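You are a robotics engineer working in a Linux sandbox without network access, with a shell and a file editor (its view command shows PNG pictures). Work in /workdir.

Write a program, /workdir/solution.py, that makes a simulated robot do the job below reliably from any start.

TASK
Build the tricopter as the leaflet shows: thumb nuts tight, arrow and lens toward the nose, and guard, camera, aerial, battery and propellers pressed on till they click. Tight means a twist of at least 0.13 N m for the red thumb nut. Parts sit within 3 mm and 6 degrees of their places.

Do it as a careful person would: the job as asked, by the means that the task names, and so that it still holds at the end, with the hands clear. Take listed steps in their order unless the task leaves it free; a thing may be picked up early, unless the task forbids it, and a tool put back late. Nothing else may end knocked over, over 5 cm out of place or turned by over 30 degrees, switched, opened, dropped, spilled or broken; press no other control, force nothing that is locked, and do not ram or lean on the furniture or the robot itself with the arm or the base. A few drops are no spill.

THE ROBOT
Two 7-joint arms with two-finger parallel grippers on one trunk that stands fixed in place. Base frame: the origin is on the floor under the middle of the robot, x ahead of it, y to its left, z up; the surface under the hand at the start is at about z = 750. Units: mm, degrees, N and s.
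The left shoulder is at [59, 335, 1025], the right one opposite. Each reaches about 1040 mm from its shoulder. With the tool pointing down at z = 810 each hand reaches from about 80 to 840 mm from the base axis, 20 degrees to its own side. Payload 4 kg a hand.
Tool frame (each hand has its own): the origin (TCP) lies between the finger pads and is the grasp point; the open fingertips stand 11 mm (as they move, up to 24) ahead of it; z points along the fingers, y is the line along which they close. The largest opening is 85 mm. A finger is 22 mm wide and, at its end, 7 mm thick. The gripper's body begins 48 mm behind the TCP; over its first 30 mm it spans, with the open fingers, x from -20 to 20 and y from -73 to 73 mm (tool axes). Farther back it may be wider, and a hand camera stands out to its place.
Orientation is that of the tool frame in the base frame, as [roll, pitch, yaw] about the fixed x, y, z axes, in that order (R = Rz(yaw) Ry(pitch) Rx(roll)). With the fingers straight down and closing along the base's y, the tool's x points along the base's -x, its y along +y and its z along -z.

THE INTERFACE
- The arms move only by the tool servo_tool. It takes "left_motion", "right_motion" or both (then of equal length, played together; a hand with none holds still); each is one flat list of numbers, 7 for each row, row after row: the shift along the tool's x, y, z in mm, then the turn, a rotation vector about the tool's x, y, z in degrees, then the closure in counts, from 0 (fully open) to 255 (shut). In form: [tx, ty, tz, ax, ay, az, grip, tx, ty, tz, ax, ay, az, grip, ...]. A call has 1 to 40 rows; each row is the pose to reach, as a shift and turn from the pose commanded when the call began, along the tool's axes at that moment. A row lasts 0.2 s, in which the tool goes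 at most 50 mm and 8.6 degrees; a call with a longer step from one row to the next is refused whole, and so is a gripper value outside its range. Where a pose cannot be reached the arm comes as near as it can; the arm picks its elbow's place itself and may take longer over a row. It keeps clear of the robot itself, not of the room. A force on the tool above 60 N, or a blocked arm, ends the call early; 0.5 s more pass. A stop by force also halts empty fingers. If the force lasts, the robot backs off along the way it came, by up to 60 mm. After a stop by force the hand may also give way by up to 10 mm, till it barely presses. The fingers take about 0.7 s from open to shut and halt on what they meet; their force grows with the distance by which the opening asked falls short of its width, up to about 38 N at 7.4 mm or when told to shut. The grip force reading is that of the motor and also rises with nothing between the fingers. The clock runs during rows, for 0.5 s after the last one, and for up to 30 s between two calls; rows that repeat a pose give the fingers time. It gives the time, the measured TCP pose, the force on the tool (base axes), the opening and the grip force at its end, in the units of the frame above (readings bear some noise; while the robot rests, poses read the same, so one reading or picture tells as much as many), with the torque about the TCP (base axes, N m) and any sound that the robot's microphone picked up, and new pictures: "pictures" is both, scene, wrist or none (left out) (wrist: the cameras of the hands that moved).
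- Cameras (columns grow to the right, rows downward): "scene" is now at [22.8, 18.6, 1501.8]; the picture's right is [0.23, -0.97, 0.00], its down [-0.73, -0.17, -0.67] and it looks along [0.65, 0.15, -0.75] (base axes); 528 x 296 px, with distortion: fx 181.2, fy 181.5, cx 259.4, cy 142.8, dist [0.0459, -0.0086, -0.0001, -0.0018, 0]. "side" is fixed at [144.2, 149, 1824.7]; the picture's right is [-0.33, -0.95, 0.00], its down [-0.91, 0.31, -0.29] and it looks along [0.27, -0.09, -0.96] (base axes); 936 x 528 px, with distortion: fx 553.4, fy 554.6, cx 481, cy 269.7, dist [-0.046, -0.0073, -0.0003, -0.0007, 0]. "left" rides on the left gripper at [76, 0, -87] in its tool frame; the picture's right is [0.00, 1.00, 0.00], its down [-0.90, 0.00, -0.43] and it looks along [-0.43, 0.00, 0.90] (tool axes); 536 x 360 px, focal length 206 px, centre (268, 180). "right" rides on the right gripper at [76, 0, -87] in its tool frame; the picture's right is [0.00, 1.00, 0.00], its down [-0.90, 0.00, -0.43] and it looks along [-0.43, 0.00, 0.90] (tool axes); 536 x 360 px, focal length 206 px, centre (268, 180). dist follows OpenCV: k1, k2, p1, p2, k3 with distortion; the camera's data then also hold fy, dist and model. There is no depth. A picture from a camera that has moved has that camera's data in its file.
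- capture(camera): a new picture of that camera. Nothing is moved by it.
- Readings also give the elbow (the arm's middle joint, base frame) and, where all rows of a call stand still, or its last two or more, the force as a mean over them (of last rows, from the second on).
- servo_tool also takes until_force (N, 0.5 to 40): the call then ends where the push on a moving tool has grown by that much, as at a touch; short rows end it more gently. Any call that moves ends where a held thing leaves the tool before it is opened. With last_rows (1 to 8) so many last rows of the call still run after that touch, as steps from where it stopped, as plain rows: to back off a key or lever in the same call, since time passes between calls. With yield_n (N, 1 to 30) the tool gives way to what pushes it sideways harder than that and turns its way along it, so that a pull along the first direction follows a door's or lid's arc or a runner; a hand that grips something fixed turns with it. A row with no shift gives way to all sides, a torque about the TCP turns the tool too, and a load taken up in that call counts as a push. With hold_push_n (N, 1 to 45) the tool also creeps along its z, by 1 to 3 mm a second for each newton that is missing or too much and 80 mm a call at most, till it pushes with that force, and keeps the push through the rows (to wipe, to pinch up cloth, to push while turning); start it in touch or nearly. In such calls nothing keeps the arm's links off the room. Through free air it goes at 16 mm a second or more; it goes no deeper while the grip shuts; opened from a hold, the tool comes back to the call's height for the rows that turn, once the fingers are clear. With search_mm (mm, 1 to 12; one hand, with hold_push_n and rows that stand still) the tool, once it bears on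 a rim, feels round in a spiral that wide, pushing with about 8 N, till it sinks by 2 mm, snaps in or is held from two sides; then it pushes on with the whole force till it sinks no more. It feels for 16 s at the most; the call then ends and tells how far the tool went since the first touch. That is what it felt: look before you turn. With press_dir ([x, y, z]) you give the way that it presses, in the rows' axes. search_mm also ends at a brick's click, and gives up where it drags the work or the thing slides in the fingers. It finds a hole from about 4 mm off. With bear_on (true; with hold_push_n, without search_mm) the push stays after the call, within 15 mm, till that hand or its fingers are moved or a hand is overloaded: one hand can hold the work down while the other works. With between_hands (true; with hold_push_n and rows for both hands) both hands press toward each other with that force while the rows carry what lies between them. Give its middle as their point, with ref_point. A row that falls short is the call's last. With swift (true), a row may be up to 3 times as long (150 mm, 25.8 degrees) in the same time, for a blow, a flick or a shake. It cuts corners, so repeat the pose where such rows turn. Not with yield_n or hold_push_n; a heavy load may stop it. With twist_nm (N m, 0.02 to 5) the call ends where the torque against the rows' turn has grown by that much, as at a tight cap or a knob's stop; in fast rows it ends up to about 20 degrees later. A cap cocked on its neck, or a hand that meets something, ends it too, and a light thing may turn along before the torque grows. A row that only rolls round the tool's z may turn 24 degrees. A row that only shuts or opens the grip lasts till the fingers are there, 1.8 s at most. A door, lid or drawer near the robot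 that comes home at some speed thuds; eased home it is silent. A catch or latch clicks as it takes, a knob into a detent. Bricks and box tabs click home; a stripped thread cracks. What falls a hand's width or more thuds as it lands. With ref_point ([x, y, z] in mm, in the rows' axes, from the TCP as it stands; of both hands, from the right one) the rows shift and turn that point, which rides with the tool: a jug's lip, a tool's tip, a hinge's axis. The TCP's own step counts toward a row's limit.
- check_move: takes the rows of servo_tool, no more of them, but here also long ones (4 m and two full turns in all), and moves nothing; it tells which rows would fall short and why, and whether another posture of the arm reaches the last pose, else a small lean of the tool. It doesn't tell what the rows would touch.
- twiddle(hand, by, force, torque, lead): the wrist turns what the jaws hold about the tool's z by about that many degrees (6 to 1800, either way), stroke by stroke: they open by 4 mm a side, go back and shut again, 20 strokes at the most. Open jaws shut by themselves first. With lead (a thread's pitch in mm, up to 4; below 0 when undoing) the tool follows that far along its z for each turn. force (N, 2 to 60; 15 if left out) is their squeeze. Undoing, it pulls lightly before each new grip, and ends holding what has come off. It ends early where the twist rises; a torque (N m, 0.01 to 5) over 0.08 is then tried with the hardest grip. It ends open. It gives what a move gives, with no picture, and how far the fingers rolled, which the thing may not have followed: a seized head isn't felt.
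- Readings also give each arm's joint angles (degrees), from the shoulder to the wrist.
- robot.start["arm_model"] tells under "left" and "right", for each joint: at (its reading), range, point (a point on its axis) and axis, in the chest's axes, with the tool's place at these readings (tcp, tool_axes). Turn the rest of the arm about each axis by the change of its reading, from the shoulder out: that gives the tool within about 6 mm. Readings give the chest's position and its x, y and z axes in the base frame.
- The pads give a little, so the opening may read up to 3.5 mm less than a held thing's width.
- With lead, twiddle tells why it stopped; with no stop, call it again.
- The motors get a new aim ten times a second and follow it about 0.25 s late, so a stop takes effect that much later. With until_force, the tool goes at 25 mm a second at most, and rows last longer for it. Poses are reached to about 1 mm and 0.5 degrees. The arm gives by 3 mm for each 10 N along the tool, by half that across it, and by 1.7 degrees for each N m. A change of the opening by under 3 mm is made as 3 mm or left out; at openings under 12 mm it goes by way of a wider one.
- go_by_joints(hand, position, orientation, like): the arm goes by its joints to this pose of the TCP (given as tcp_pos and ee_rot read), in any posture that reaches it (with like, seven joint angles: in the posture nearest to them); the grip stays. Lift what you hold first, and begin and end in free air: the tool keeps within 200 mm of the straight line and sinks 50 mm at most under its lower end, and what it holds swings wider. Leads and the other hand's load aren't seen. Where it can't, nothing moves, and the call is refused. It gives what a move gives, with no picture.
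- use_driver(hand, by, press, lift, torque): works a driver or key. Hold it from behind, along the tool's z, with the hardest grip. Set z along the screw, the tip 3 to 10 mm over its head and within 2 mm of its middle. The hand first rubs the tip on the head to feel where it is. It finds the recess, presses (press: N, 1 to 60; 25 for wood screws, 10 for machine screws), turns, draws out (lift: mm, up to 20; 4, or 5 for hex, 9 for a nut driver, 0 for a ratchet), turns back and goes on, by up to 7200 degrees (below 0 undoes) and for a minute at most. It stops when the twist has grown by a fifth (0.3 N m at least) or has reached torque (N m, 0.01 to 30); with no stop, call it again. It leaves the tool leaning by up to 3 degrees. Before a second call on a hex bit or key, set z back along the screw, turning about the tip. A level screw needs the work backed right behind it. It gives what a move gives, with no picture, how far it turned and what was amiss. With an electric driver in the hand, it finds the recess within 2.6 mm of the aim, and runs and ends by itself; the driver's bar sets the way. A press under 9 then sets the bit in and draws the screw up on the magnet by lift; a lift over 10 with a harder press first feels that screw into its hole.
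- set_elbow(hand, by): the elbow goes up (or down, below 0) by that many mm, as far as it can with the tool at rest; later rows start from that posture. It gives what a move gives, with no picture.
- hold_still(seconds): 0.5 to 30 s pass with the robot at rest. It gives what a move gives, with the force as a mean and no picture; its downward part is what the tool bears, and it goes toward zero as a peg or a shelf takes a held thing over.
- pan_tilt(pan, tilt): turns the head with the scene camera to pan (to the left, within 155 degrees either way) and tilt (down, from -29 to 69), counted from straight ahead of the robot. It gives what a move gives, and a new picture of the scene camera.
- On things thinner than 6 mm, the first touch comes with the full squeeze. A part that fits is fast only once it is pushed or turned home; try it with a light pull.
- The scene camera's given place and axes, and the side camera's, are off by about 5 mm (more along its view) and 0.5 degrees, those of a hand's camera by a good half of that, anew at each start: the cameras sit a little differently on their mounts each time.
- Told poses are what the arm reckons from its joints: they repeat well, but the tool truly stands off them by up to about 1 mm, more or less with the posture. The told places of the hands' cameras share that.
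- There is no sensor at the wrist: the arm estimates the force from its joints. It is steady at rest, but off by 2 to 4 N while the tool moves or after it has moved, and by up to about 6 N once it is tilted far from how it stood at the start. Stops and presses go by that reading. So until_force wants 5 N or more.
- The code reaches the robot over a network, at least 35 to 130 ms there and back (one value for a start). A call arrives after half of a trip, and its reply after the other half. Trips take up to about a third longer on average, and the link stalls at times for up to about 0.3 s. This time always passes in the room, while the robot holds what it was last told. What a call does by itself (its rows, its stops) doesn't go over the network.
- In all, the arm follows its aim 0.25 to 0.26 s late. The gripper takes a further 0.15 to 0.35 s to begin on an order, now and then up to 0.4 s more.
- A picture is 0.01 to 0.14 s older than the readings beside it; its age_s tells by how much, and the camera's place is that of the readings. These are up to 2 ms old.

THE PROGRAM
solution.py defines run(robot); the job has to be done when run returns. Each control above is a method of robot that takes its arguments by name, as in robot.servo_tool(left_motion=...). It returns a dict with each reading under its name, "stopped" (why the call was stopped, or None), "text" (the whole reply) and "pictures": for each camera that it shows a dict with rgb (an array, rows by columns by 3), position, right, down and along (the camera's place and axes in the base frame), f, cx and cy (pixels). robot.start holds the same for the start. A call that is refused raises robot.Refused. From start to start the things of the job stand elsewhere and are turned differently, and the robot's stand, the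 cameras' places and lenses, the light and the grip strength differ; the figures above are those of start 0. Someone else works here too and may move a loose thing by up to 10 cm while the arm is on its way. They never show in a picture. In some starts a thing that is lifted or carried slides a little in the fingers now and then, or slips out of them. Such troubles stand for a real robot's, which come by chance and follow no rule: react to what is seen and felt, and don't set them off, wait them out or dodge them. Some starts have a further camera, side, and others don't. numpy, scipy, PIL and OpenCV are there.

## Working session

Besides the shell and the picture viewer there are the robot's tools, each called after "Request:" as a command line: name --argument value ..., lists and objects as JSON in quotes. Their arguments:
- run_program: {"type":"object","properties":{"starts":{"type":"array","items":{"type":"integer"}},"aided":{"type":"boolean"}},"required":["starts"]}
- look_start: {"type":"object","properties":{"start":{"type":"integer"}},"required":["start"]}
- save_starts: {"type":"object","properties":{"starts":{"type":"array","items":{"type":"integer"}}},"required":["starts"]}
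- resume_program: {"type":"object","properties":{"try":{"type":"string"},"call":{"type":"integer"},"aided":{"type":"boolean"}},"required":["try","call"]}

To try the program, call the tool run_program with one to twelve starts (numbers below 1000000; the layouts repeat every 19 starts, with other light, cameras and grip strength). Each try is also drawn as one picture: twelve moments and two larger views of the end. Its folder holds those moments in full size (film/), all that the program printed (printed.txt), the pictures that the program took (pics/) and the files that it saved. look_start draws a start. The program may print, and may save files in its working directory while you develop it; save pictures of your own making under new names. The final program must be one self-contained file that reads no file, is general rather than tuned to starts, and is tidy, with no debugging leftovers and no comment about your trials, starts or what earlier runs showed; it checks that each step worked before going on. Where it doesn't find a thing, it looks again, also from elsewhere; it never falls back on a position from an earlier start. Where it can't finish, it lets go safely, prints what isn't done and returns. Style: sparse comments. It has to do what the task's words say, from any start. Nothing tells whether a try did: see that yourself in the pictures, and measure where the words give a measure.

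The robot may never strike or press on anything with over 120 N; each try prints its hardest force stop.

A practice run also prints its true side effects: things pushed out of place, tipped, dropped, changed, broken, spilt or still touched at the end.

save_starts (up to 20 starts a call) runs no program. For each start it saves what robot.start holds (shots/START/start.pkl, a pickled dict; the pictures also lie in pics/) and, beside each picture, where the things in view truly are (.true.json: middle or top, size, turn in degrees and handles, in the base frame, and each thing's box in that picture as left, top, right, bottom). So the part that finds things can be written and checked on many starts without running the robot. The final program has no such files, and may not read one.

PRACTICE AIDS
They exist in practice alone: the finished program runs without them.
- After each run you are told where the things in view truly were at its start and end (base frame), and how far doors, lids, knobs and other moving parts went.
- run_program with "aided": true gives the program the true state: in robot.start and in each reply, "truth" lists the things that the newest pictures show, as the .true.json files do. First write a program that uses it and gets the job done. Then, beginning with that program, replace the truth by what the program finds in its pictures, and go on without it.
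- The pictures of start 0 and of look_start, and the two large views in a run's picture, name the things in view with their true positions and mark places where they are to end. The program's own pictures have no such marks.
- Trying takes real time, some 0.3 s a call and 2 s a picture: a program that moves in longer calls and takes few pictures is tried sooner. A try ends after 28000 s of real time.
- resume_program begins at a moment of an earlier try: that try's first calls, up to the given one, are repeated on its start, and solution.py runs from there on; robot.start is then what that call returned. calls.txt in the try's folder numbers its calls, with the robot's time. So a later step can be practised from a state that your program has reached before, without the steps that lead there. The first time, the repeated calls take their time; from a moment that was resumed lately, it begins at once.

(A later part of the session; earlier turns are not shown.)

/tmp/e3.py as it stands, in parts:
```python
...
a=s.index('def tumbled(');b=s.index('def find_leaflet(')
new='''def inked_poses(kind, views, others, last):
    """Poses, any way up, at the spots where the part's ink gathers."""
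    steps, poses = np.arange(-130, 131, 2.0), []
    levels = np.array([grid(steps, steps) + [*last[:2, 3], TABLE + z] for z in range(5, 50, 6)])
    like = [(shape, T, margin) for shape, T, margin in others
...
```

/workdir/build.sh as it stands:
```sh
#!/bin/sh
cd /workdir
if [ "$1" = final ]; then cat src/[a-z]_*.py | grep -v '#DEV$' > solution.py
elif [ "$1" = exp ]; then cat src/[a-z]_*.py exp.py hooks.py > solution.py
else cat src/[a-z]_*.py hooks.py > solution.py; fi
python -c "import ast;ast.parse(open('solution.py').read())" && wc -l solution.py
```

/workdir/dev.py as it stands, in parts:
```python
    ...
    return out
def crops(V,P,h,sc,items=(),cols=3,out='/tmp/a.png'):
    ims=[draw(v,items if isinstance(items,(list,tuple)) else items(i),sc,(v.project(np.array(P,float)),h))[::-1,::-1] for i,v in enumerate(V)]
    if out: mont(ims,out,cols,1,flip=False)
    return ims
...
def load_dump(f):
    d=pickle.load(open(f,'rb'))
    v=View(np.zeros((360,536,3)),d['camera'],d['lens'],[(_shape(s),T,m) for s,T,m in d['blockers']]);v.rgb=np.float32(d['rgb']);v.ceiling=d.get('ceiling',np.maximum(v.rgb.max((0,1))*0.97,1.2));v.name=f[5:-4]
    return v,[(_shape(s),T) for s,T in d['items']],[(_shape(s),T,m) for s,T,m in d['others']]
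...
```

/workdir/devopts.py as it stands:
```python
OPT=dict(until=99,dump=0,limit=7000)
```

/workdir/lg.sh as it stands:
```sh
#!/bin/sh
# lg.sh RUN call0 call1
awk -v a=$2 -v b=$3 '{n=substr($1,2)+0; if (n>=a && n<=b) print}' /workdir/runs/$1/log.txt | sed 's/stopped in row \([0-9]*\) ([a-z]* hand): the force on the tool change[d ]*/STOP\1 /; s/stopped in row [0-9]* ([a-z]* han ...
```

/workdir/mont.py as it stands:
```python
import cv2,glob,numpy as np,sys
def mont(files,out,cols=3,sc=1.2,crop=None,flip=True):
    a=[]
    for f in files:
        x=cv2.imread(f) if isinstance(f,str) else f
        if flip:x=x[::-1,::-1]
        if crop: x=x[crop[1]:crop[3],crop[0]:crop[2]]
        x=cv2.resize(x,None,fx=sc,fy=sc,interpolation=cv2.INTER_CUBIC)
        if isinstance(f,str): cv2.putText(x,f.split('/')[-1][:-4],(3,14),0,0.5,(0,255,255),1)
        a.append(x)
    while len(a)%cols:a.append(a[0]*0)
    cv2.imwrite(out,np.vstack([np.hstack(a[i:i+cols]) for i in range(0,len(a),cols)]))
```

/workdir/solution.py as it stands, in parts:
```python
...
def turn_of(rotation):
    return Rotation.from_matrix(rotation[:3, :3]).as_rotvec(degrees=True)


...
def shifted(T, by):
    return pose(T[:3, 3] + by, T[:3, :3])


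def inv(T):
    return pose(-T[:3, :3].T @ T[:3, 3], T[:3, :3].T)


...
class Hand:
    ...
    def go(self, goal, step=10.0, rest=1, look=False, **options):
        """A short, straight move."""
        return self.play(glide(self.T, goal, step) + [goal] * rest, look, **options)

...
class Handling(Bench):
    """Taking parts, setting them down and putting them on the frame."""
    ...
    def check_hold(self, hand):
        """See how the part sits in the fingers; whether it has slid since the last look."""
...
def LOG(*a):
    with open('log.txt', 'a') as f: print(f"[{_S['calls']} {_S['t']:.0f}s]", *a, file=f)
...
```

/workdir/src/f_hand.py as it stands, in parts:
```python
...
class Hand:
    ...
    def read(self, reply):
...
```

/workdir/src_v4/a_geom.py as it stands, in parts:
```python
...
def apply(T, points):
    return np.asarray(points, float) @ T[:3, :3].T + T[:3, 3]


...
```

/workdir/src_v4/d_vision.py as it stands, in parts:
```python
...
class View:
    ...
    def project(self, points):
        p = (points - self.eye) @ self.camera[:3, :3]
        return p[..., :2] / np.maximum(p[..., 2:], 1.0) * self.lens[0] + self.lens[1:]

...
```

```bash
cd /workdir; cat > t27.py <<'E'
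import re,glob,sys,collections,numpy as np
np.set_printoptions(precision=2,suppress=True,linewidth=160)
R=collections.defaultdict(list)
for f in sorted(sum((glob.glob(f'runs/{r}*/log.txt') for r in sys.argv[1:]),[])):
    L=open(f).read().split('\n');fr=None
    for i,l in enumerate(L):
        m=re.search(r'  (frame|arm) ([\d.]+) (\d+) \[(.*?)\] \[(.*?)\]',l)
        if m: fr=(float(m[2]),int(m[3]),np.array(m[4].split(),float),np.array(m[5].split(),float))
        m=re.search(r' insert (.*?) err \[(.*?)\]',l)
        if m:
            name=re.sub(r'left |right |tail | \d','',m[1]);e=np.array(m[2].split(),float)
            s=next((x for x in L[i+1:i+3] if ' search ' in x),None)
            se=s and np.array(re.search(r'err \[(.*?)\]',s)[1].split(),float)
            R[name].append((fr,e,se,f.split('/')[1],l.split()[0]))
for k,v in R.items():
    sp=np.array([x[0][3][:2].max() for x in v]);n=np.array([x[0][1] for x in v]);bad=np.array([x[2] is not None for x in v])
    print(k,len(v),'searched',bad.sum(),'spread pct',np.percentile(sp,[10,50,75,90,100]),'n',np.percentile(n,[0,10,50]))
    for x in v:
        if x[2] is not None: print('     ',x[3],x[4],'n',x[0][1],'sp',x[0][3][:2],'z',x[1][2],'->',x[2])
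E
python t27.py 019 020 021
```

```text
motor arm 64 searched 11 spread pct [0.1  0.14 0.46 0.52 0.8 ] n [ 50.  69. 113.]
      020_start0 [62 n 285 sp [0.1  0.07] z 15.39 -> [-1.07 -0.04 -0.31]
      020_start12 [25 n 77 sp [0.47 0.54] z 16.82 -> [-2.13 -0.71 -0.08]
      020_start12 [36 n 299 sp [0.12 0.08] z 3.01 -> [0.41 1.01 0.11]
      020_start8 [25 n 286 sp [0.1  0.07] z 10.97 -> [ 3.41  2.15 10.77]
      021_start37 [83 n 55 sp [0.74 0.47] z 16.59 -> [-0.68 -0.63 -0.01]
      021_start43 [26 n 308 sp [0.11 0.07] z 3.01 -> [-0.55 -0.87  0.41]
      021_start45 [44 n 90 sp [0.31 0.45] z 8.98 -> [-1.9   0.46  4.48]
      021_start45 [51 n 92 sp [0.29 0.43] z 8.96 -> [-1.24  0.06  6.06]
      021_start45 [58 n 108 sp [0.27 0.46] z 9.68 -> [-0.3   1.04  5.28]
      021_start45 [91 n 69 sp [0.32 0.46] z 10.91 -> [-1.93 -0.03  5.11]
      021_start45 [98 n 73 sp [0.35 0.49] z 9.79 -> [-2.93 -1.02  0.29]
clamp plate 18 searched 0 spread pct [0.13 0.15 0.18 0.24 0.27] n [140.  140.7 184. ]
thumb nut 48 searched 0 spread pct [0.08 0.1  0.15 0.18 0.24] n [243.  278.8 579. ]
sleeve 61 searched 21 spread pct [0.15 0.2  0.24 0.26 0.29] n [116. 144. 216.]
      020_start0 [580 n 294 sp [0.15 0.14] z 21.03 -> [-1.72  0.62 -0.87]
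      020_start4 [404 n 146 sp [0.24 0.26] z 20.84 -> [ 1.71 -0.12 -0.06]
      020_start4 [415 n 197 sp [0.15 0.16] z 21.71 -> [-0.42 -1.16  0.21]
      020_start4 [425 n 126 sp [0.22 0.24] z 20.94 -> [-1.42  0.1   0.44]
      020_start6 [523 n 296 sp [0.19 0.19] z 20.48 -> [-0.2  -0.94 -0.42]
      021_start38 [362 n 222 sp [0.21 0.18] z 21.24 -> [-0.39 -0.89 -0.26]
      021_start38 [373 n 269 sp [0.18 0.15] z 20.39 -> [-1.62 -1.83 -0.51]
      021_start40 [366 n 391 sp [0.1  0.09] z 20.82 -> [-0.32 -1.23  0.22]
      021_start40 [377 n 198 sp [0.15 0.2 ] z 20.69 -> [-1.06 -1.12 -0.01]
      021_start41 [382 n 210 sp [0.14 0.16] z 20.98 -> [-0.23 -1.66  0.28]
      021_start42 [380 n 205 sp [0.17 0.29] z 21.94 -> [-0.43 -1.1  -0.06]
      021_start43 [377 n 196 sp [0.16 0.2 ] z 21.64 -> [-1.91 -2.04  1.04]
      021_start43 [389 n 226 sp [0.16 0.16] z 21.44 -> [-1.08 -0.56 -0.26]
      021_start44 [366 n 216 sp [0.18 0.16] z 20.13 -> [-0.93 -1.97 -0.47]
      021_start44 [378 n 216 sp [0.16 0.24] z 20.97 -> [-0.06 -1.   -0.53]
      021_start44 [391 n 256 sp [0.15 0.17] z 21.31 -> [-0.08  0.14  0.21]
      021_start45 [455 n 303 sp [0.16 0.14] z 20.72 -> [-2.26 -1.37 -1.08]
      021_start46 [359 n 278 sp [0.14 0.12] z 21.11 -> [-1.02 -1.23  0.41]
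      021_start46 [371 n 215 sp [0.14 0.18] z 21.35 -> [0.37 0.92 0.45]
      021_start47 [338 n 184 sp [0.22 0.15] z 20.73 -> [ 0.09 -0.18 -0.07]
      021_start8 [353 n 142 sp [0.26 0.22] z 20.27 -> [-0.9   1.03 -0.63]
board 14 searched 0 spread pct [0.16 0.2  0.2  0.21 0.22] n [224.  233.5 306. ]
guard 11 searched 2 spread pct [0.13 0.19 0.2  0.21 0.23] n [259. 261. 272.]
      021_start44 [416 n 269 sp [0.19 0.13] z 7.19 -> [-0.02 -0.3   1.09]
      021_start8 [409 n 267 sp [0.19 0.14] z 7.03 -> [-1.73 -0.35  2.33]
aerial 11 searched 4 spread pct [0.11 0.22 0.23 0.25 0.26] n [307. 308. 325.]
      021_start37 [445 n 325 sp [0.23 0.12] z 7.46 -> [ 0.75 -1.74  1.76]
      021_start43 [448 n 307 sp [0.15 0.26] z 6.5 -> [-2.62 -0.53  1.6 ]
      021_start47 [414 n 312 sp [0.14 0.23] z 5.91 -> [-3.48 -0.37  0.41]
      021_start8 [482 n 361 sp [0.17 0.13] z 6.52 -> [-0.41 -0.11  2.02]
camera 11 searched 1 spread pct [0.41 0.49 0.6  0.77 0.8 ] n [23. 29. 47.]
      021_start47 [431 n 23 sp [0.41 0.77] z 4.47 -> [-2.11 -1.43  2.27]
battery 12 searched 12 spread pct [0.15 0.17 0.19 0.21 0.26] n [191. 204. 214.]
      021_start37 [475 n 221 sp [0.11 0.18] z 6.31 -> [-0.14  2.89  3.81]
      021_start38 [465 n 214 sp [0.11 0.19] z 6.72 -> [-2.05 -2.06  3.52]
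      021_start39 [462 n 226 sp [0.12 0.19] z 6.74 -> [-1.08 -0.88  3.84]
      021_start41 [454 n 204 sp [0.13 0.15] z 6.91 -> [0.16 0.87 4.01]
      021_start42 [451 n 220 sp [0.15 0.26] z 7.25 -> [ 0.06 -0.55  4.85]
      021_start43 [498 n 230 sp [0.12 0.21] z 6.22 -> [-0.05 -0.76  3.02]
      021_start44 [499 n 227 sp [0.1  0.16] z 6.67 -> [ 1.22 -0.53  4.07]
      021_start45 [521 n 214 sp [0.11 0.17] z 7.22 -> [-0.33 -0.05  4.32]
      021_start46 [446 n 191 sp [0.14 0.15] z 6.77 -> [-1.69  0.76  6.77]
      021_start46 [455 n 204 sp [0.13 0.15] z 6.57 -> [-1.66 -1.97  4.27]
      021_start47 [443 n 209 sp [0.11 0.17] z 6.97 -> [-0.32  0.83  4.17]
      021_start8 [513 n 208 sp [0.13 0.15] z 7.28 -> [-2.2  -1.35  4.48]
propeller 34 searched 20 spread pct [0.37 0.46 0.56 0.88 0.91] n [ 11.   54.2 136. ]
      021_start37 [503 n 69 sp [0.88 0.56] z 6.26 -> [-0.1   1.22  1.46]
      021_start37 [519 n 167 sp [0.49 0.37] z 6.18 -> [1.31 1.51 1.48]
      021_start38 [482 n 146 sp [0.31 0.4 ] z 6.7 -> [-0.12  0.67  0.9 ]
      021_start38 [510 n 139 sp [0.41 0.25] z 5.93 -> [-1.21 -0.39  1.23]
      021_start39 [479 n 121 sp [0.34 0.44] z 7.85 -> [0.37 0.21 2.35]
      021_start39 [497 n 146 sp [0.52 0.33] z 7.07 -> [-0.06  0.27  1.87]
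      021_start39 [515 n 125 sp [0.35 0.28] z 7.18 -> [ 1.8  -1.61  1.58]
      021_start41 [471 n 134 sp [0.37 0.35] z 7.14 -> [0.68 0.14 1.64]
      021_start41 [488 n 136 sp [0.41 0.3 ] z 7.26 -> [1.81 1.45 1.86]
      021_start42 [471 n 136 sp [0.31 0.47] z 7.24 -> [ 1.82 -0.65  2.04]
      021_start43 [526 n 53 sp [0.88 0.53] z 6.47 -> [-0.47 -0.49  1.57]
      021_start43 [554 n 123 sp [0.52 0.34] z 7.6 -> [-2.35 -0.88  1.7 ]
      021_start45 [538 n 134 sp [0.45 0.39] z 7.3 -> [-0.09  0.37  1.7 ]
      021_start45 [555 n 136 sp [0.45 0.27] z 6.88 -> [-0.96  1.12  1.18]
      021_start45 [571 n 156 sp [0.41 0.37] z 6.75 -> [-1.05 -0.68  1.25]
      021_start46 [472 n 141 sp [0.28 0.36] z 7.92 -> [1.53 1.26 2.72]
      021_start46 [488 n 139 sp [0.53 0.42] z 7.26 -> [-0.02  0.4   2.06]
      021_start46 [506 n 14 sp [0.88 0.77] z 7.92 -> [-0.67 -0.21  2.02]
      021_start47 [492 n 144 sp [0.43 0.25] z 7.26 -> [-0.35 -0.29  1.76]
      021_start8 [567 n 17 sp [0.88 0.51] z 5.83 -> [-0.15 -1.12  1.63]
```

```bash
cd /workdir; cp -r src src_v5; cat exp.py | head -30; cat ed.py; ./build.sh; cat >> solution.py <<'E'
def _insert(self, hand, seat, home):
    for d in [(0,0),(0,-1),(0,1),(-1,0),(1,0),(-1,-1),(1,-1),(0,-2)]:
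        h = shifted(home, np.r_[d,0])
        hand.go(shifted(h, Z * (seat.entry + 4)), 4, rest=2)
        e0 = hand.T[:3, 3] - home[:3, 3]
        hand.go(shifted(h, Z * -1.5), 1.5, until_force=7)
        LOG(' try', d, e0, 'err', hand.T[:3, 3] - home[:3, 3], turn_of(hand.T @ inv(home)), hand.force, hand.reply[hand.name+'_wrist_torque'], (hand.stopped or '')[:60])
        self.check_hold(hand)
        hand.go(shifted(hand.T, Z * (home[2, 3] + seat.entry + 6 - hand.T[2, 3])), 4, rest=2)
    raise SystemExit
Handling.insert = _insert
E
echo "OPT=dict(until=99,dump=1,call=37);OPT['from']='021_start45'" > devopts.py; sed -n 36,39p runs/021_start45/calls.txt | cut -c1-150
```

```text
_D = dict(done=set(), rng=None)
_cross = Job.cross
def cross(self, hand, goal, look=False):
    part = hand.load
    if _D['rng'] is None: _D['rng'] = np.random.default_rng(int(abs(self.robot.start['left_tcp_pos'][0]) * 10 + abs(self.robot.start['right_tcp_pos'][1]) * 1000))
    key = part and (part.kind.name, sum(bool(p.seat) for p in self.parts))
    if part and part.kind is not BLOCK and key not in _D['done']:
        _D['done'].add(key)
        if _D['rng'].random() < OPT['p'] / (1 if part.kind.count == 1 else 1.6):
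            points = np.r_[hand_points(round(hand.opening)), apply(hand.held, part_points(part.kind))]
            poses = route(hand, goal, points, self.relief(part), 25) + [goal] * 3
            k = int(_D['rng'].integers(3, len(poses) - 3))
            hand.play(poses[:k][:-6]) if k > 7 else None
            rest = poses[max(0, k - 6) if k > 7 else 0:k + 4]
            gaps = [inv(hand.T) @ T for T in rest]
            n = len(rest) - 4
            wide = float(np.clip(255 * (1 - (hand.opening + 12) / 85), 0, 255))
            motion = [float(v) for i, g in enumerate(gaps) for v in (*g[:3, 3], *turn_of(g), hand.grip if i < n else wide)]
            hand.read(self.robot.servo_tool(**{hand.name + '_motion': motion}, pictures='none'))
            hand.grip = wide
            LOG('INJECTED DROP', part.kind.name, k, len(poses), 'at', part.T[:3, 3], 'in frame', apply(inv(self.frame), part.T[:3, 3]), SAY(hand))
            hand.load = None
            raise Lost(f'the {part.kind.name} was dropped on purpose', part)
    _cross(self, hand, goal, look)
Job.cross = cross
def sub(f, *pairs):
    p = '/workdir/src/' + f
    s = open(p).read()
    for a, b in zip(pairs[::2], pairs[1::2]):
        assert s.count(a) == 1, (f, s.count(a), a)
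        s = s.replace(a, b)
    open(p, 'w').write(s)
2202 solution.py
36 154.8 s servo_tool
37 157.0 s servo_tool
38 163.0 s servo_tool
39 164.2 s servo_tool
```

Request:
resume_program --try "021_start45" --call 37

```text
start 45: the program ran to its end; ended at 254 s after 45 calls; force stops 0; side effects: none; picture: runs/022_start45/film.png
truly, at the start (base frame, mm): motor arm middle [379.0, 227.0, 768.0], turned 98.0 degrees; motor arm middle [427.0, 368.0, 768.0], turned -76.0 degrees; motor arm middle [566.0, 223.0, 768.0], turned 107.0 degrees; clamp plate middle [694.0, 227.0, 756.0], turned 73.0 degrees; damper sleeve middle [564.0, -138.0, 756.0], turned 58.0 degrees; damper sleeve middle [754.0, -84.0, 756.0], turned -162.0 degrees; damper sleeve middle [762.0, 312.0, 756.0], turned 10.0 degrees; damper sleeve middle [694.0, -122.0, 756.0], turned 85.0 degrees; flight board middle [568.0, -48.0, 764.0], turned -111.0 degrees; red thumb nut middle [585.0, 365.0, 757.0], turned -139.0 degrees; red thumb nut middle [466.0, 233.0, 757.0], turned 115.0 degrees; red thumb nut middle [655.0, 386.0, 757.0], turned -107.0 degrees; board guard middle [643.0, -46.0, 760.0], turned -16.0 degrees; small camera middle [476.0, -41.0, 760.0], turned 23.0 degrees; flight battery middle [513.0, -207.0, 759.0], turned -110.0 degrees; stub aerial middle [442.0, 49.0, 756.0], turned -84.0 degrees
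truly, at the end (base frame, mm): motor arm middle [379.0, 227.0, 768.0], turned 98.0 degrees; motor arm middle [596.0, 284.0, 768.0], turned -90.0 degrees; motor arm middle [552.0, 146.0, 768.0], turned 90.0 degrees; clamp plate middle [694.0, 227.0, 756.0], turned 73.0 degrees; damper sleeve middle [564.0, -138.0, 756.0], turned 58.0 degrees; damper sleeve middle [754.0, -84.0, 756.0], turned -162.0 degrees; damper sleeve middle [762.0, 312.0, 756.0], turned 10.0 degrees; damper sleeve middle [694.0, -122.0, 756.0], turned 85.0 degrees; flight board middle [465.0, -126.0, 754.0], turned -111.0 degrees; red thumb nut middle [585.0, 365.0, 757.0], turned -139.0 degrees; red thumb nut middle [466.0, 233.0, 757.0], turned 115.0 degrees; red thumb nut middle [655.0, 386.0, 757.0], turned -107.0 degrees; board guard middle [643.0, -46.0, 760.0], turned -16.0 degrees; small camera middle [476.0, -41.0, 760.0], turned 23.0 degrees; flight battery middle [513.0, -207.0, 759.0], turned -110.0 degrees; stub aerial middle [442.0, 49.0, 756.0], turned -84.0 degrees
not done: right motor arm, tail motor arm, clamp plate, left thumb nut, right thumb nut, tail thumb nut, sleeve 1, sleeve 2, sleeve 3, sleeve 4, board, guard, aerial, camera, battery, left propeller, right propeller, tail propeller
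```

```bash
cd /workdir; ./lg.sh 022_start45 1 200 200
```

```text
[37 157s] resumed /workdir/runs/021_start45/state_157.0_0_0.pkl 157.0
[37 157s] CHECKPOINT 1 real 178
[37 157s] fetch motor arm left cost 2.5 tip [66.  0.  3.] at [410.74 431.72 749.87]
[38 164s] relocate motor arm [0.82] 0.82 moved [0.42 0.06 0.22] -0.1 z 750.09
[41 168s]  shut: op 16.0 of 16.0 err [-0.21  0.38  0.05] f [ 1.1 -1.3  1.1] 39.7
[41 168s]  taken 0.83 0.99 270 [-0.06 -0.36 -0.22 -0.01  0.09  0.18]
[42 175s]  hold 0.8 270 [ 0.04 -0.13 -0.25  0.03 -0.07  0.07] free 0.81 [ 0.13 -0.18 -0.47  0.19 -0.1   0.07] op 16.0
[42 175s]  frame 0.99 83 [ 0.59  0.3  -0.24  0.01 -0.07 -0.09] [0.31 0.44 0.37 0.28]
[42 175s]  off [0.21 0.15 1.11] [-0.19  0.26  0.1 ]
[43 177s]  hold 0.8 270 [ 0.04 -0.06 -0.16  0.02 -0.04  0.02] free 0.81 [ 0.1  -0.09 -0.28  0.17 -0.05  0.02] op 16.0
[43 177s]  frame 0.98 85 [ 0.43  0.04 -0.12  0.02 -0.06 -0.12] [0.31 0.45 0.37 0.28]
[43 177s]  off [ 0.25  0.43 -0.1 ] [-0.23  0.29  0.03]
[45 182s]  try (0, 0) [-0.46 -0.24 21.21] err [-0.26 -0.44  9.71] [-0.41  0.11  0.34] [-0.1  1.6  2.5] [-0.05, 0.17, 0.2] STOP13 
[46 183s]  hold 0.78 270 [ 0.03 -0.04 -0.11  0.02 -0.01  0.01] free 0.79 [ 0.09 -0.06 -0.17  0.12  0.01  0.01] op 16.0
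[49 189s]  try (0, -1) [ 0.24 -0.94 22.41] err [ 0.64 -1.54 17.21] [ 0.39 -0.1  -0.06] [-0.6 -1.7  1.7] [0.41, -0.29, 0.18] STOP8 
[50 190s]  hold 0.83 270 [ 0.03  0.   -0.03  0.03  0.01 -0.02] free 0.84 [ 0.09 -0.01 -0.02  0.21  0.06 -0.04] op 16.0
[53 197s]  try (0, 1) [ 0.04  0.96 22.11] err [-0.26  0.46 10.01] [-0.01  0.11  0.04] [0.5 0.4 1.2] [0.02, 0.15, 0.12] STOP13 
[54 198s]  hold 0.8 270 [ 0.01 -0.   -0.05  0.02 -0.   -0.01] free 0.8 [ 0.05 -0.01 -0.06  0.15  0.03 -0.03] op 16.0
[57 205s]  try (-1, 0) [-0.86 -0.44 21.71] err [-0.46 -0.34  9.61] [-0.31 -0.09  0.04] [-0.6 -0.8  2.5] [0.23, 0.0, 0.15] STOP13 
[58 206s]  hold 0.81 270 [ 0.02  0.03 -0.01  0.03  0.02 -0.02] free 0.82 [ 0.05  0.02  0.01  0.13  0.06 -0.04] op 16.0
[61 212s]  try (1, 0) [ 0.94 -0.14 21.61] err [ 1.34 -0.24 17.61] [-0.01 -0.09  0.14] [-0.3 -0.7  1.9] [0.35, -0.02, 0.22] STOP8 
[62 213s]  hold 0.8 270 [-0.   -0.02 -0.    0.01 -0.01  0.01] free 0.81 [ 0.02 -0.03 -0.07  0.06 -0.02  0.  ] op 16.0
[65 218s]  try (-1, -1) [-0.36 -1.34 22.71] err [-0.56 -1.34 17.41] [-0.01 -0.09  0.14] [ 0.  -1.9  2.3] [0.23, -0.18, 0.16] STOP6 
[66 219s]  hold 0.83 270 [ 0.01  0.02  0.01  0.    0.01 -0.01] free 0.83 [ 0.04  0.02  0.01  0.04  0.03 -0.02] op 16.0
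[69 225s]  try (1, -1) [ 1.04 -0.24 22.21] err [ 1.44 -0.94 17.11] [ 0.19  0.2  -0.16] [-0.1 -0.6  1.7] [0.31, 0.01, 0.1] STOP8 
[70 225s]  hold 0.8 270 [-0.01  0.01 -0.02 -0.   -0.02 -0.  ] free 0.8 [-0.01  0.01  0.01  0.   -0.   -0.  ] op 16.0
[73 231s]  try (0, -2) [ 0.24 -2.24 21.21] err [ 0.74 -2.34 17.31] [ 0.19 -0.1  -0.06] [-0.4 -0.6  1.8] [0.23, -0.04, 0.36] STOP9 
[74 232s]  hold 0.82 270 [ 0.    0.01 -0.02 -0.   -0.01 -0.01] free 0.82 [ 0.02  0.01  0.    0.01  0.02 -0.01] op 16.0
[76 241s]  hold 0.87 269 [-0.03  0.03  0.09 -0.    0.01 -0.02] free 0.86 [-0.04  0.04  0.1  -0.02  0.01 -0.02] op 16.0
[78 246s]  set down [ 0.67 -0.51  0.44] None [-0.6  0.   4.9]
[80 249s] relocate motor arm [0.81] 0.82 moved [ 1.43 -0.55  0.06] -0.2 z 750.06
```

```bash
cd /workdir; ls runs/022_start45/*.pkl | head -30; cat > t28.py <<'E'
from dev import *
fs=sorted(glob.glob('runs/022_start45/v*_frame.pkl'))+sorted(glob.glob('runs/022_start45/v*_hold.pkl'))[2:7]
ims=[]
for f in fs[1:]:
    v,items,others=load_dump(f)
    T=items[-1][1]
    c=v.project(apply(T,[10,0,11]))
    im=(np.clip(v.rgb/1.2,0,1)**0.6*255).astype(np.uint8)[:,:,::-1]
    im=cv2.getRectSubPix(im,(50,100),tuple(np.rint(c)));im=cv2.resize(im,None,fx=7,fy=7,interpolation=cv2.INTER_CUBIC)[::-1,::-1].copy()
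    cv2.putText(im,f[-18:-4],(3,16),0,0.6,(0,255,255),1);ims.append(im)
cv2.imwrite('/tmp/a.png',np.hstack(ims[:5]))
E
python t28.py
```

```text
runs/022_start45/state_157.0_0_0.pkl
runs/022_start45/v001_38_pick.pkl
runs/022_start45/v002_41_taken.pkl
runs/022_start45/v003_42_hold.pkl
runs/022_start45/v004_42_frame.pkl
runs/022_start45/v005_43_hold.pkl
runs/022_start45/v006_43_frame.pkl
runs/022_start45/v007_46_hold.pkl
runs/022_start45/v008_50_hold.pkl
runs/022_start45/v009_54_hold.pkl
runs/022_start45/v010_58_hold.pkl
runs/022_start45/v011_62_hold.pkl
runs/022_start45/v012_66_hold.pkl
runs/022_start45/v013_70_hold.pkl
runs/022_start45/v014_74_hold.pkl
runs/022_start45/v015_76_hold.pkl
runs/022_start45/v016_80_pick.pkl
```

View /tmp/a.png

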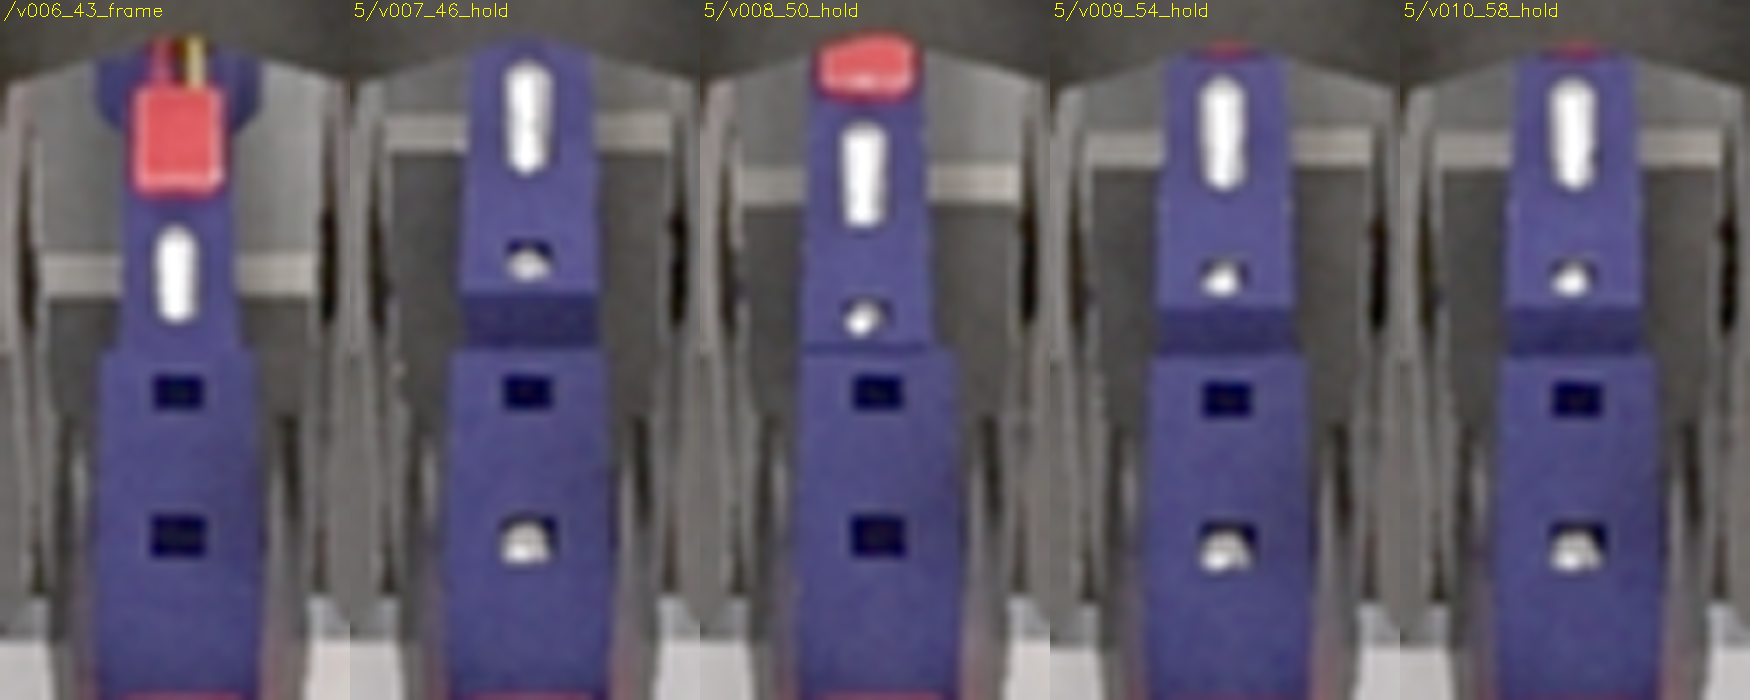

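```bash
cd /workdir; cat > t29.py <<'E'
import re,glob,sys,collections,numpy as np
np.set_printoptions(precision=1,suppress=True,linewidth=160)
R=collections.defaultdict(list)
for f in sorted(sum((glob.glob(f'runs/{r}*/log.txt') for r in sys.argv[1:]),[])):
    L=open(f).read().split('\n');k=None
    for i,l in enumerate(L):
        m=re.search(r'\] fetch (.*?) (left|right) cost',l)
        if m:k=m[1]
        m=re.search(r' hold ([\d.]+) (\d+) \[(.*?)\] free ([\d.]+) \[(.*?)\]',l)
        if m:
            R[k].append((float(m[4])-float(m[1]),float(m[1]),int(m[2]),np.array(m[5].split(),float),'SLID' in L[i+1],f.split('/')[1],l.split()[0]))
for k,v in R.items():
    d=np.array([x[0] for x in v]);print(k,len(v),'gain pct',np.percentile(d,[50,90,97]).round(2).tolist(),'n',np.percentile([x[2] for x in v],[5,50]))
    for x in sorted(v,key=lambda x:-x[0]):
        if x[0]>0.065: print('    %.2f firm %.2f n %d'%x[:3],x[3],'SLID'*x[4],x[5],x[6])
E
python t29.py 020 021
```

```text
motor arm 106 gain pct [0.01, 0.16, 0.22] n [173. 189.]
    0.44 firm 0.41 n 272 [-0.5  0.1 -3.  -0.4 -7.7 -0. ]  020_start8 [65
    0.43 firm 0.44 n 271 [-0.4 -0.1 -6.4  0.  -8.7  0. ]  020_start8 [84
    0.28 firm 0.57 n 270 [-0.2  0.3 -3.1  0.1 -4.1 -0.1]  020_start8 [55
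    0.22 firm 0.62 n 186 [ 0.3 -0.4 -1.1  1.   5.6 -0.3]  020_start8 [124
    0.22 firm 0.61 n 261 [-0.5  0.1 -3.6  0.  -4.   0.1] SLID 021_start40 [41
    0.21 firm 0.59 n 271 [ 0.8 -0.   4.7  0.9  3.5 -0.2] SLID 021_start45 [55
    0.19 firm 0.65 n 268 [-0.1 -0.2  3.6  0.9  3.5  0. ] SLID 021_start45 [95
    0.18 firm 0.67 n 268 [ 0.5 -0.1  2.3 -0.1  2.3  0.1]  021_start45 [63
    0.17 firm 0.68 n 264 [-0.2 -0.7 -2.   0.1 -2.9  0.2]  020_start0 [31
    0.17 firm 0.67 n 270 [ 0.6 -0.1  3.   0.6  2.2 -0.1]  021_start45 [49
    0.16 firm 0.64 n 183 [-0.5  1.1  1.8  0.3 -1.4  0.7]  020_start10 [49
    0.16 firm 0.68 n 270 [ 0.5 -0.2  2.8  0.6  2.8  0.1]  021_start45 [48
    0.14 firm 0.71 n 265 [-0.4 -0.5 -2.4  0.2 -2.1  0.2]  020_start0 [32
    0.13 firm 0.73 n 264 [-0.4 -0.4 -2.5  0.2 -1.6  0.2]  020_start0 [33
    0.13 firm 0.62 n 173 [ 0.8  0.6 -5.8  1.2  3.5  0.5]  020_start12 [55
    0.13 firm 0.64 n 270 [ 0.7 -0.1  3.   0.7  2.  -0.1]  021_start45 [52
    0.12 firm 0.67 n 175 [ 0.3 -0.1 -2.5 -0.3  2.8 -0.2]  020_start12 [33
    0.12 firm 0.66 n 175 [ 0.5 -0.1 -2.6 -0.2  2.8 -0.2]  020_start12 [34
    0.12 firm 0.57 n 179 [ 0.9 -0.1 -4.3 -0.1  4.  -0.1]  021_start43 [27
    0.10 firm 0.70 n 178 [-0.9  0.1 -4.8  0.   5.1  0. ]  020_start0 [96
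    0.09 firm 0.71 n 172 [ 1.4  0.1 -6.3  1.   3.8  0.5]  021_start38 [68
    0.09 firm 0.64 n 173 [ 0.8  0.4 -5.8  1.1  3.5  0.6]  020_start12 [56
    0.09 firm 0.74 n 271 [-0.6 -0.  -2.2  0.2 -1.9  0. ]  021_start45 [89
    0.09 firm 0.73 n 270 [-0.6 -0.1 -2.2  0.2 -1.5  0. ]  021_start45 [92
    0.08 firm 0.62 n 179 [ 0.1  0.7  0.1  0.5 -0.7  0.2]  020_start6 [63
    0.08 firm 0.64 n 176 [ 0.1 -0.1 -1.7 -0.2  2.6 -0.1]  021_start43 [24
    0.08 firm 0.74 n 271 [-0.1 -0.  -1.7  0.3 -2.6  0. ]  021_start45 [88
    0.07 firm 0.63 n 179 [ 0.8  0.5 -3.3  1.   1.8  0.5]  020_start6 [64
propeller 93 gain pct [0.03, 0.1, 0.23] n [88. 94.]
    0.60 firm 0.13 n 94 [ 0.1  0.4  0.  -0.9  3.8  7.9] SLID 021_start8 [563
    0.25 firm 0.65 n 92 [-0.2 -0.5  0.2 -1.1 -2.4  1.6]  021_start8 [564
    0.25 firm 0.64 n 91 [-0.3 -0.4  0.3 -1.  -1.6  1.4]  021_start8 [565
    0.23 firm 0.46 n 90 [-0.4 -0.5  0.6 -1.   0.9  1.7]  021_start43 [541
    0.18 firm 0.66 n 88 [-1.9 -0.3  3.5 -0.7 -1.2  0.2]  021_start47 [473
    0.15 firm 0.67 n 93 [-0.3 -0.4 -0.3 -1.1 -3.4  1.4]  021_start8 [568
    0.14 firm 0.68 n 90 [-0.2 -0.2  0.7 -0.5  0.6  0.3]  021_start47 [457
    0.13 firm 0.69 n 94 [-0.2 -0.3  1.5 -0.3 -0.6  0.4]  021_start38 [492
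    0.11 firm 0.71 n 90 [-0.1 -0.2  0.7 -0.5  0.7  0.4]  021_start47 [458
    0.10 firm 0.69 n 92 [-1.1 -0.   1.4 -0.6 -1.2  0.3]  021_start39 [477
    0.10 firm 0.60 n 94 [ 0.7 -0.  -0.3 -0.7  1.5  0.3]  021_start42 [469
    0.10 firm 0.76 n 96 [-0.9  0.4  1.6  0.8  0.2  0.2]  021_start46 [486
    0.09 firm 0.70 n 92 [-0.6 -0.1  1.3 -0.8  0.1  0.3]  021_start39 [476
    0.09 firm 0.72 n 92 [-0.7 -0.1  1.4 -0.8  0.   0.3]  021_start39 [480
    0.08 firm 0.72 n 96 [-1.7  0.2  2.2  0.2 -0.5 -0.2]  021_start39 [495
    0.08 firm 0.69 n 96 [-0.3  0.2  0.5  0.1  0.8  0.2]  021_start46 [473
    0.08 firm 0.11 n 94 [ 3.1  0.4 -8.   0.4 18.6  3.7]  021_start8 [560
    0.08 firm 0.63 n 94 [ 0.7 -0.1 -0.3 -0.9  1.5  0.3]  021_start42 [472
    0.08 firm 0.66 n 88 [ 0.2 -0.5  0.3 -0.8 -0.2  0.2]  021_start43 [552
    0.07 firm 0.75 n 94 [-1.5  0.   2.4 -0.5 -1.9  0. ]  021_start41 [469
    0.07 firm 0.78 n 95 [-1.  -0.2  1.5 -0.1 -0.1  0.1]  021_start41 [485
    0.07 firm 0.54 n 94 [-0.1 -0.1  0.9 -0.1 -0.2  0.1]  021_start42 [485
    0.07 firm 0.68 n 90 [-0.1 -0.6  0.5 -0.8 -0.9 -0.3]  021_start43 [551
clamp plate 33 gain pct [0.0, 0.01, 0.02] n [313.2 352. ]
    0.17 firm 0.63 n 309 [ 0.7 -0.1  1.6  0.   2.6  0. ] SLID 021_start8 [66
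thumb nut 87 gain pct [0.02, 0.07, 0.11] n [56. 59.]
    0.15 firm 0.81 n 57 [0.1 0.1 1.7 0.1 6.  0.2]  020_start0 [362
    0.11 firm 0.64 n 58 [-1.4 -0.2  1.4 -0.5  0.1 -0.3]  020_start10 [249
    0.11 firm 0.88 n 40 [-1.1  0.2  0.5 -0.   2.2 -0. ]  020_start14 [113
    0.11 firm 0.85 n 60 [ 0.9 -0.5 -0.9 -1.1  1.7 -0. ]  021_start42 [258
    0.10 firm 0.77 n 58 [ 0.5 -0.2 -1.5 -0.7 -1.3 -0. ]  021_start44 [181
    0.09 firm 0.85 n 57 [-0.1 -0.3 -0.  -0.9  0.2  0. ]  021_start44 [43
    0.08 firm 0.89 n 59 [ 0.2 -0.3 -0.2 -0.8  0.1  0. ]  021_start42 [259
    0.08 firm 0.88 n 59 [ 0.8 -0.4 -1.1 -1.   0.9 -0. ]  021_start45 [324
    0.07 firm 0.57 n 45 [-1.4 -0.1  0.6  0.2  3.2  0.3]  020_start0 [348
    0.07 firm 0.90 n 58 [-0.2 -0.3  0.3 -0.9  0.6  0. ]  021_start44 [268
sleeve 120 gain pct [0.04, 0.14, 0.21] n [34. 35.]
    0.79 firm 0.10 n 17 [  1.    0.    1.7   0.  -17.4  -0. ]  020_start10 [508
    0.24 firm 0.72 n 36 [-0.5 -0.2  0.2 -0.   4.7 -0.5]  020_start4 [465
    0.23 firm 0.66 n 37 [ 0.1 -0.2 -1.9 -0.5  0.2  0. ]  021_start8 [350
    0.22 firm 0.73 n 35 [-0.2  0.5  0.4  1.5  1.  -0. ]  021_start39 [357
    0.21 firm 0.69 n 35 [-0.   0.   0.1  0.2  4.3 -0. ]  021_start46 [357
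    0.20 firm 0.76 n 38 [ 0.4  0.5 -0.3  1.7  1.5  0.1]  021_start39 [385
    0.19 firm 0.74 n 35 [-0.2  0.4  0.3  1.3  0.8 -0. ]  021_start39 [358
    0.19 firm 0.67 n 35 [ 0.7  0.1 -0.5  0.2  5.9 -0. ]  021_start46 [356
    0.18 firm 0.46 n 38 [ 0.2 -0.2  0.7 -0.6  4.5 -0.1]  021_start42 [381
    0.17 firm 0.47 n 38 [ 0.6 -0.2  0.8 -0.7  6.2 -0.1]  021_start42 [377
    0.16 firm 0.77 n 35 [-0.8  0.   1.4  0.1  3.5 -0. ]  020_start0 [511
    0.15 firm 0.73 n 35 [ 0.4 -0.3 -0.2 -1.1  1.3 -0.3]  021_start43 [365
    0.14 firm 0.74 n 38 [ 1.1 -0.3 -1.  -0.9  4.8  0.3]  020_start6 [424
    0.14 firm 0.71 n 38 [ 0.1 -0.2  0.4 -0.4  5.2  0. ]  021_start42 [346
    0.14 firm 0.73 n 36 [-0.1 -0.2  0.6 -0.4  5.   0. ]  021_start42 [347
    0.13 firm 0.62 n 35 [ 0.2  0.1  0.   0.2  3.4 -0. ]  021_start38 [371
    0.13 firm 0.76 n 35 [-0.2  0.1  0.3  0.2  3.4 -0. ]  021_start38 [374
    0.13 firm 0.58 n 35 [-0.3 -0.1  0.8 -0.3  2.8  0. ]  021_start40 [364
    0.12 firm 0.69 n 35 [-0.6 -0.2  0.8 -0.6  3.1  0. ]  021_start40 [363
    0.12 firm 0.79 n 35 [-0.2 -0.1  0.5 -0.6  3.2  0. ]  021_start37 [368
    0.11 firm 0.67 n 35 [ 0.5 -0.  -0.2 -0.2  3.7  0. ]  020_start0 [569
    0.11 firm 0.75 n 36 [ 0.6  0.3 -0.2  1.1  1.2  0. ]  020_start0 [578
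    0.11 firm 0.71 n 35 [-0.1  0.2  0.6  0.5  5.7 -0.1]  020_start4 [402
    0.11 firm 0.86 n 35 [-0.1 -0.1  0.7 -0.1  4.8  0. ]  021_start38 [351
    0.11 firm 0.87 n 38 [-0.1  0.3  0.1  0.7  0.4 -0. ]  021_start39 [376
    0.11 firm 0.73 n 38 [ 0.  -0.1  0.4  0.1  4.5 -0. ]  021_start44 [367
    0.11 firm 0.81 n 35 [-0.9  0.2  1.8  0.3  3.6 -0. ]  021_start45 [431
    0.11 firm 0.68 n 35 [-0.3  0.3  0.6  0.8  3.8  0.2]  021_start46 [372
    0.11 firm 0.84 n 35 [ 0.4  0.   0.  -0.1  3.8  0. ]  021_start47 [327
    0.10 firm 0.71 n 35 [-0.1  0.2  0.6  0.5  5.7 -0.1]  020_start4 [401
    0.10 firm 0.83 n 35 [ 0.1 -0.1  0.7 -0.1  5.   0. ]  021_start38 [350
    0.10 firm 0.58 n 38 [ 0.4 -0.2  0.6 -0.6  4.8 -0.1]  021_start42 [378
    0.10 firm 0.82 n 35 [-0.   0.   0.   0.2  3.4 -0. ]  021_start46 [360
    0.10 firm 0.74 n 38 [-0.5 -0.2  0.8 -0.9  4.9  0. ]  021_start37 [377
    0.09 firm 0.84 n 37 [ 0.   0.   0.5  0.1  4.8 -0. ]  020_start6 [433
    0.09 firm 0.85 n 35 [-0.3 -0.1  0.8 -0.5  3.3 -0.1]  021_start41 [383
    0.09 firm 0.85 n 35 [ 0.4  0.  -0.1 -0.   3.9  0. ]  021_start47 [326
    0.08 firm 0.69 n 35 [-0.1 -0.1  0.3 -0.3  1.9  0. ]  021_start40 [367
    0.08 firm 0.85 n 38 [-0.4  0.2  0.5  1.   1.2 -0. ]  021_start45 [422
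    0.07 firm 0.74 n 37 [-0.1 -0.1  0.2 -0.1  4.5  0. ]  021_start42 [356
    0.07 firm 0.80 n 35 [-0.1 -0.2  0.  -0.3  3.1  0. ]  021_start38 [360
    0.07 firm 0.64 n 36 [ 0.9 -0.1 -0.3 -0.4  4.3 -0.1]  021_start47 [336
    0.07 firm 0.78 n 36 [ 0.8 -0.2 -2.  -0.3  1.4 -0. ]  021_start8 [351
board 23 gain pct [0.01, 0.03, 0.04] n [222. 224.]
camera 24 gain pct [0.06, 0.15, 0.18] n [71.6 77. ]
    0.18 firm 0.61 n 77 [-1.4  0.2 -1.3  0.7 -7.3  0.9] SLID 021_start43 [465
    0.18 firm 0.77 n 77 [ 1.6  0.3 -2.3  0.8  0.5  0.9]  021_start45 [508
    0.15 firm 0.63 n 76 [-0.4 -0.1 -1.8 -0.4 -6.  -0.4]  021_start41 [439
    0.14 firm 0.75 n 76 [ 2.   0.2 -1.8  0.7  2.   0.8]  021_start38 [452
    0.11 firm 0.73 n 81 [ 1.4 -0.2 -1.6 -1.   1.6 -1.1]  021_start46 [431
    0.10 firm 0.70 n 77 [-0.4  0.  -1.8 -0.  -5.4  0.2]  021_start43 [475
    0.10 firm 0.69 n 81 [ 1.3 -0.2 -1.5 -0.7  0.9 -0.7]  021_start46 [432
    0.09 firm 0.64 n 76 [ 1.8 -0.1  1.3 -0.5  9.6 -0.5]  021_start43 [466
    0.08 firm 0.70 n 77 [ 2.2  0.1 -1.1  0.3  3.8  0.2]  021_start47 [432
    0.07 firm 0.86 n 77 [ 1.3  0.  -1.  -0.   2.5  0. ]  021_start37 [461
    0.07 firm 0.85 n 76 [ 1.4  0.3 -2.   0.9  0.5  0.7]  021_start45 [509
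guard 20 gain pct [0.02, 0.09, 0.24] n [123.8 133.5]
    0.32 firm 0.35 n 145 [-0.2 -0.2  3.8  0.   2.2  0.3] SLID 021_start39 [408
    0.18 firm 0.61 n 136 [-0.4 -0.5  0.8 -1.   0.2 -0.6]  021_start42 [42
    0.08 firm 0.83 n 121 [ -2.4  -0.1  -6.2   0.2 -19.3  -0.6]  021_start41 [404
aerial 33 gain pct [0.01, 0.1, 0.12] n [35.2 57. ]
    0.17 firm 0.67 n 62 [ 1.  -0.2 -1.6 -1.2  0.1 -0.1]  021_start43 [445
    0.12 firm 0.58 n 54 [3.2 0.1 5.5 0.3 9.6 0.2]  021_start47 [403
    0.11 firm 0.80 n 55 [3.4 0.  3.8 0.2 8.1 0.2]  021_start38 [416
    0.10 firm 0.58 n 54 [ 3.6 -0.   3.9 -0.2  8.7 -0.2]  021_start43 [436
    0.10 firm 0.74 n 58 [ 1.1 -0.1 -1.5 -1.   0.2 -0. ]  021_start43 [446
battery 38 gain pct [0.0, 0.02, 0.1] n [128.9 133. ]
    0.51 firm 0.37 n 117 [-1.9 -0.  10.5 -0.2 14.1 -0.1] SLID 021_start44 [470
    0.10 firm 0.65 n 113 [-1.7  0.   1.6  0.2  1.7 -0.1]  021_start43 [485
    0.08 firm 0.82 n 133 [ 2.6 -0.  -2.6  0.3  1.2  0.3]  021_start42 [452
```

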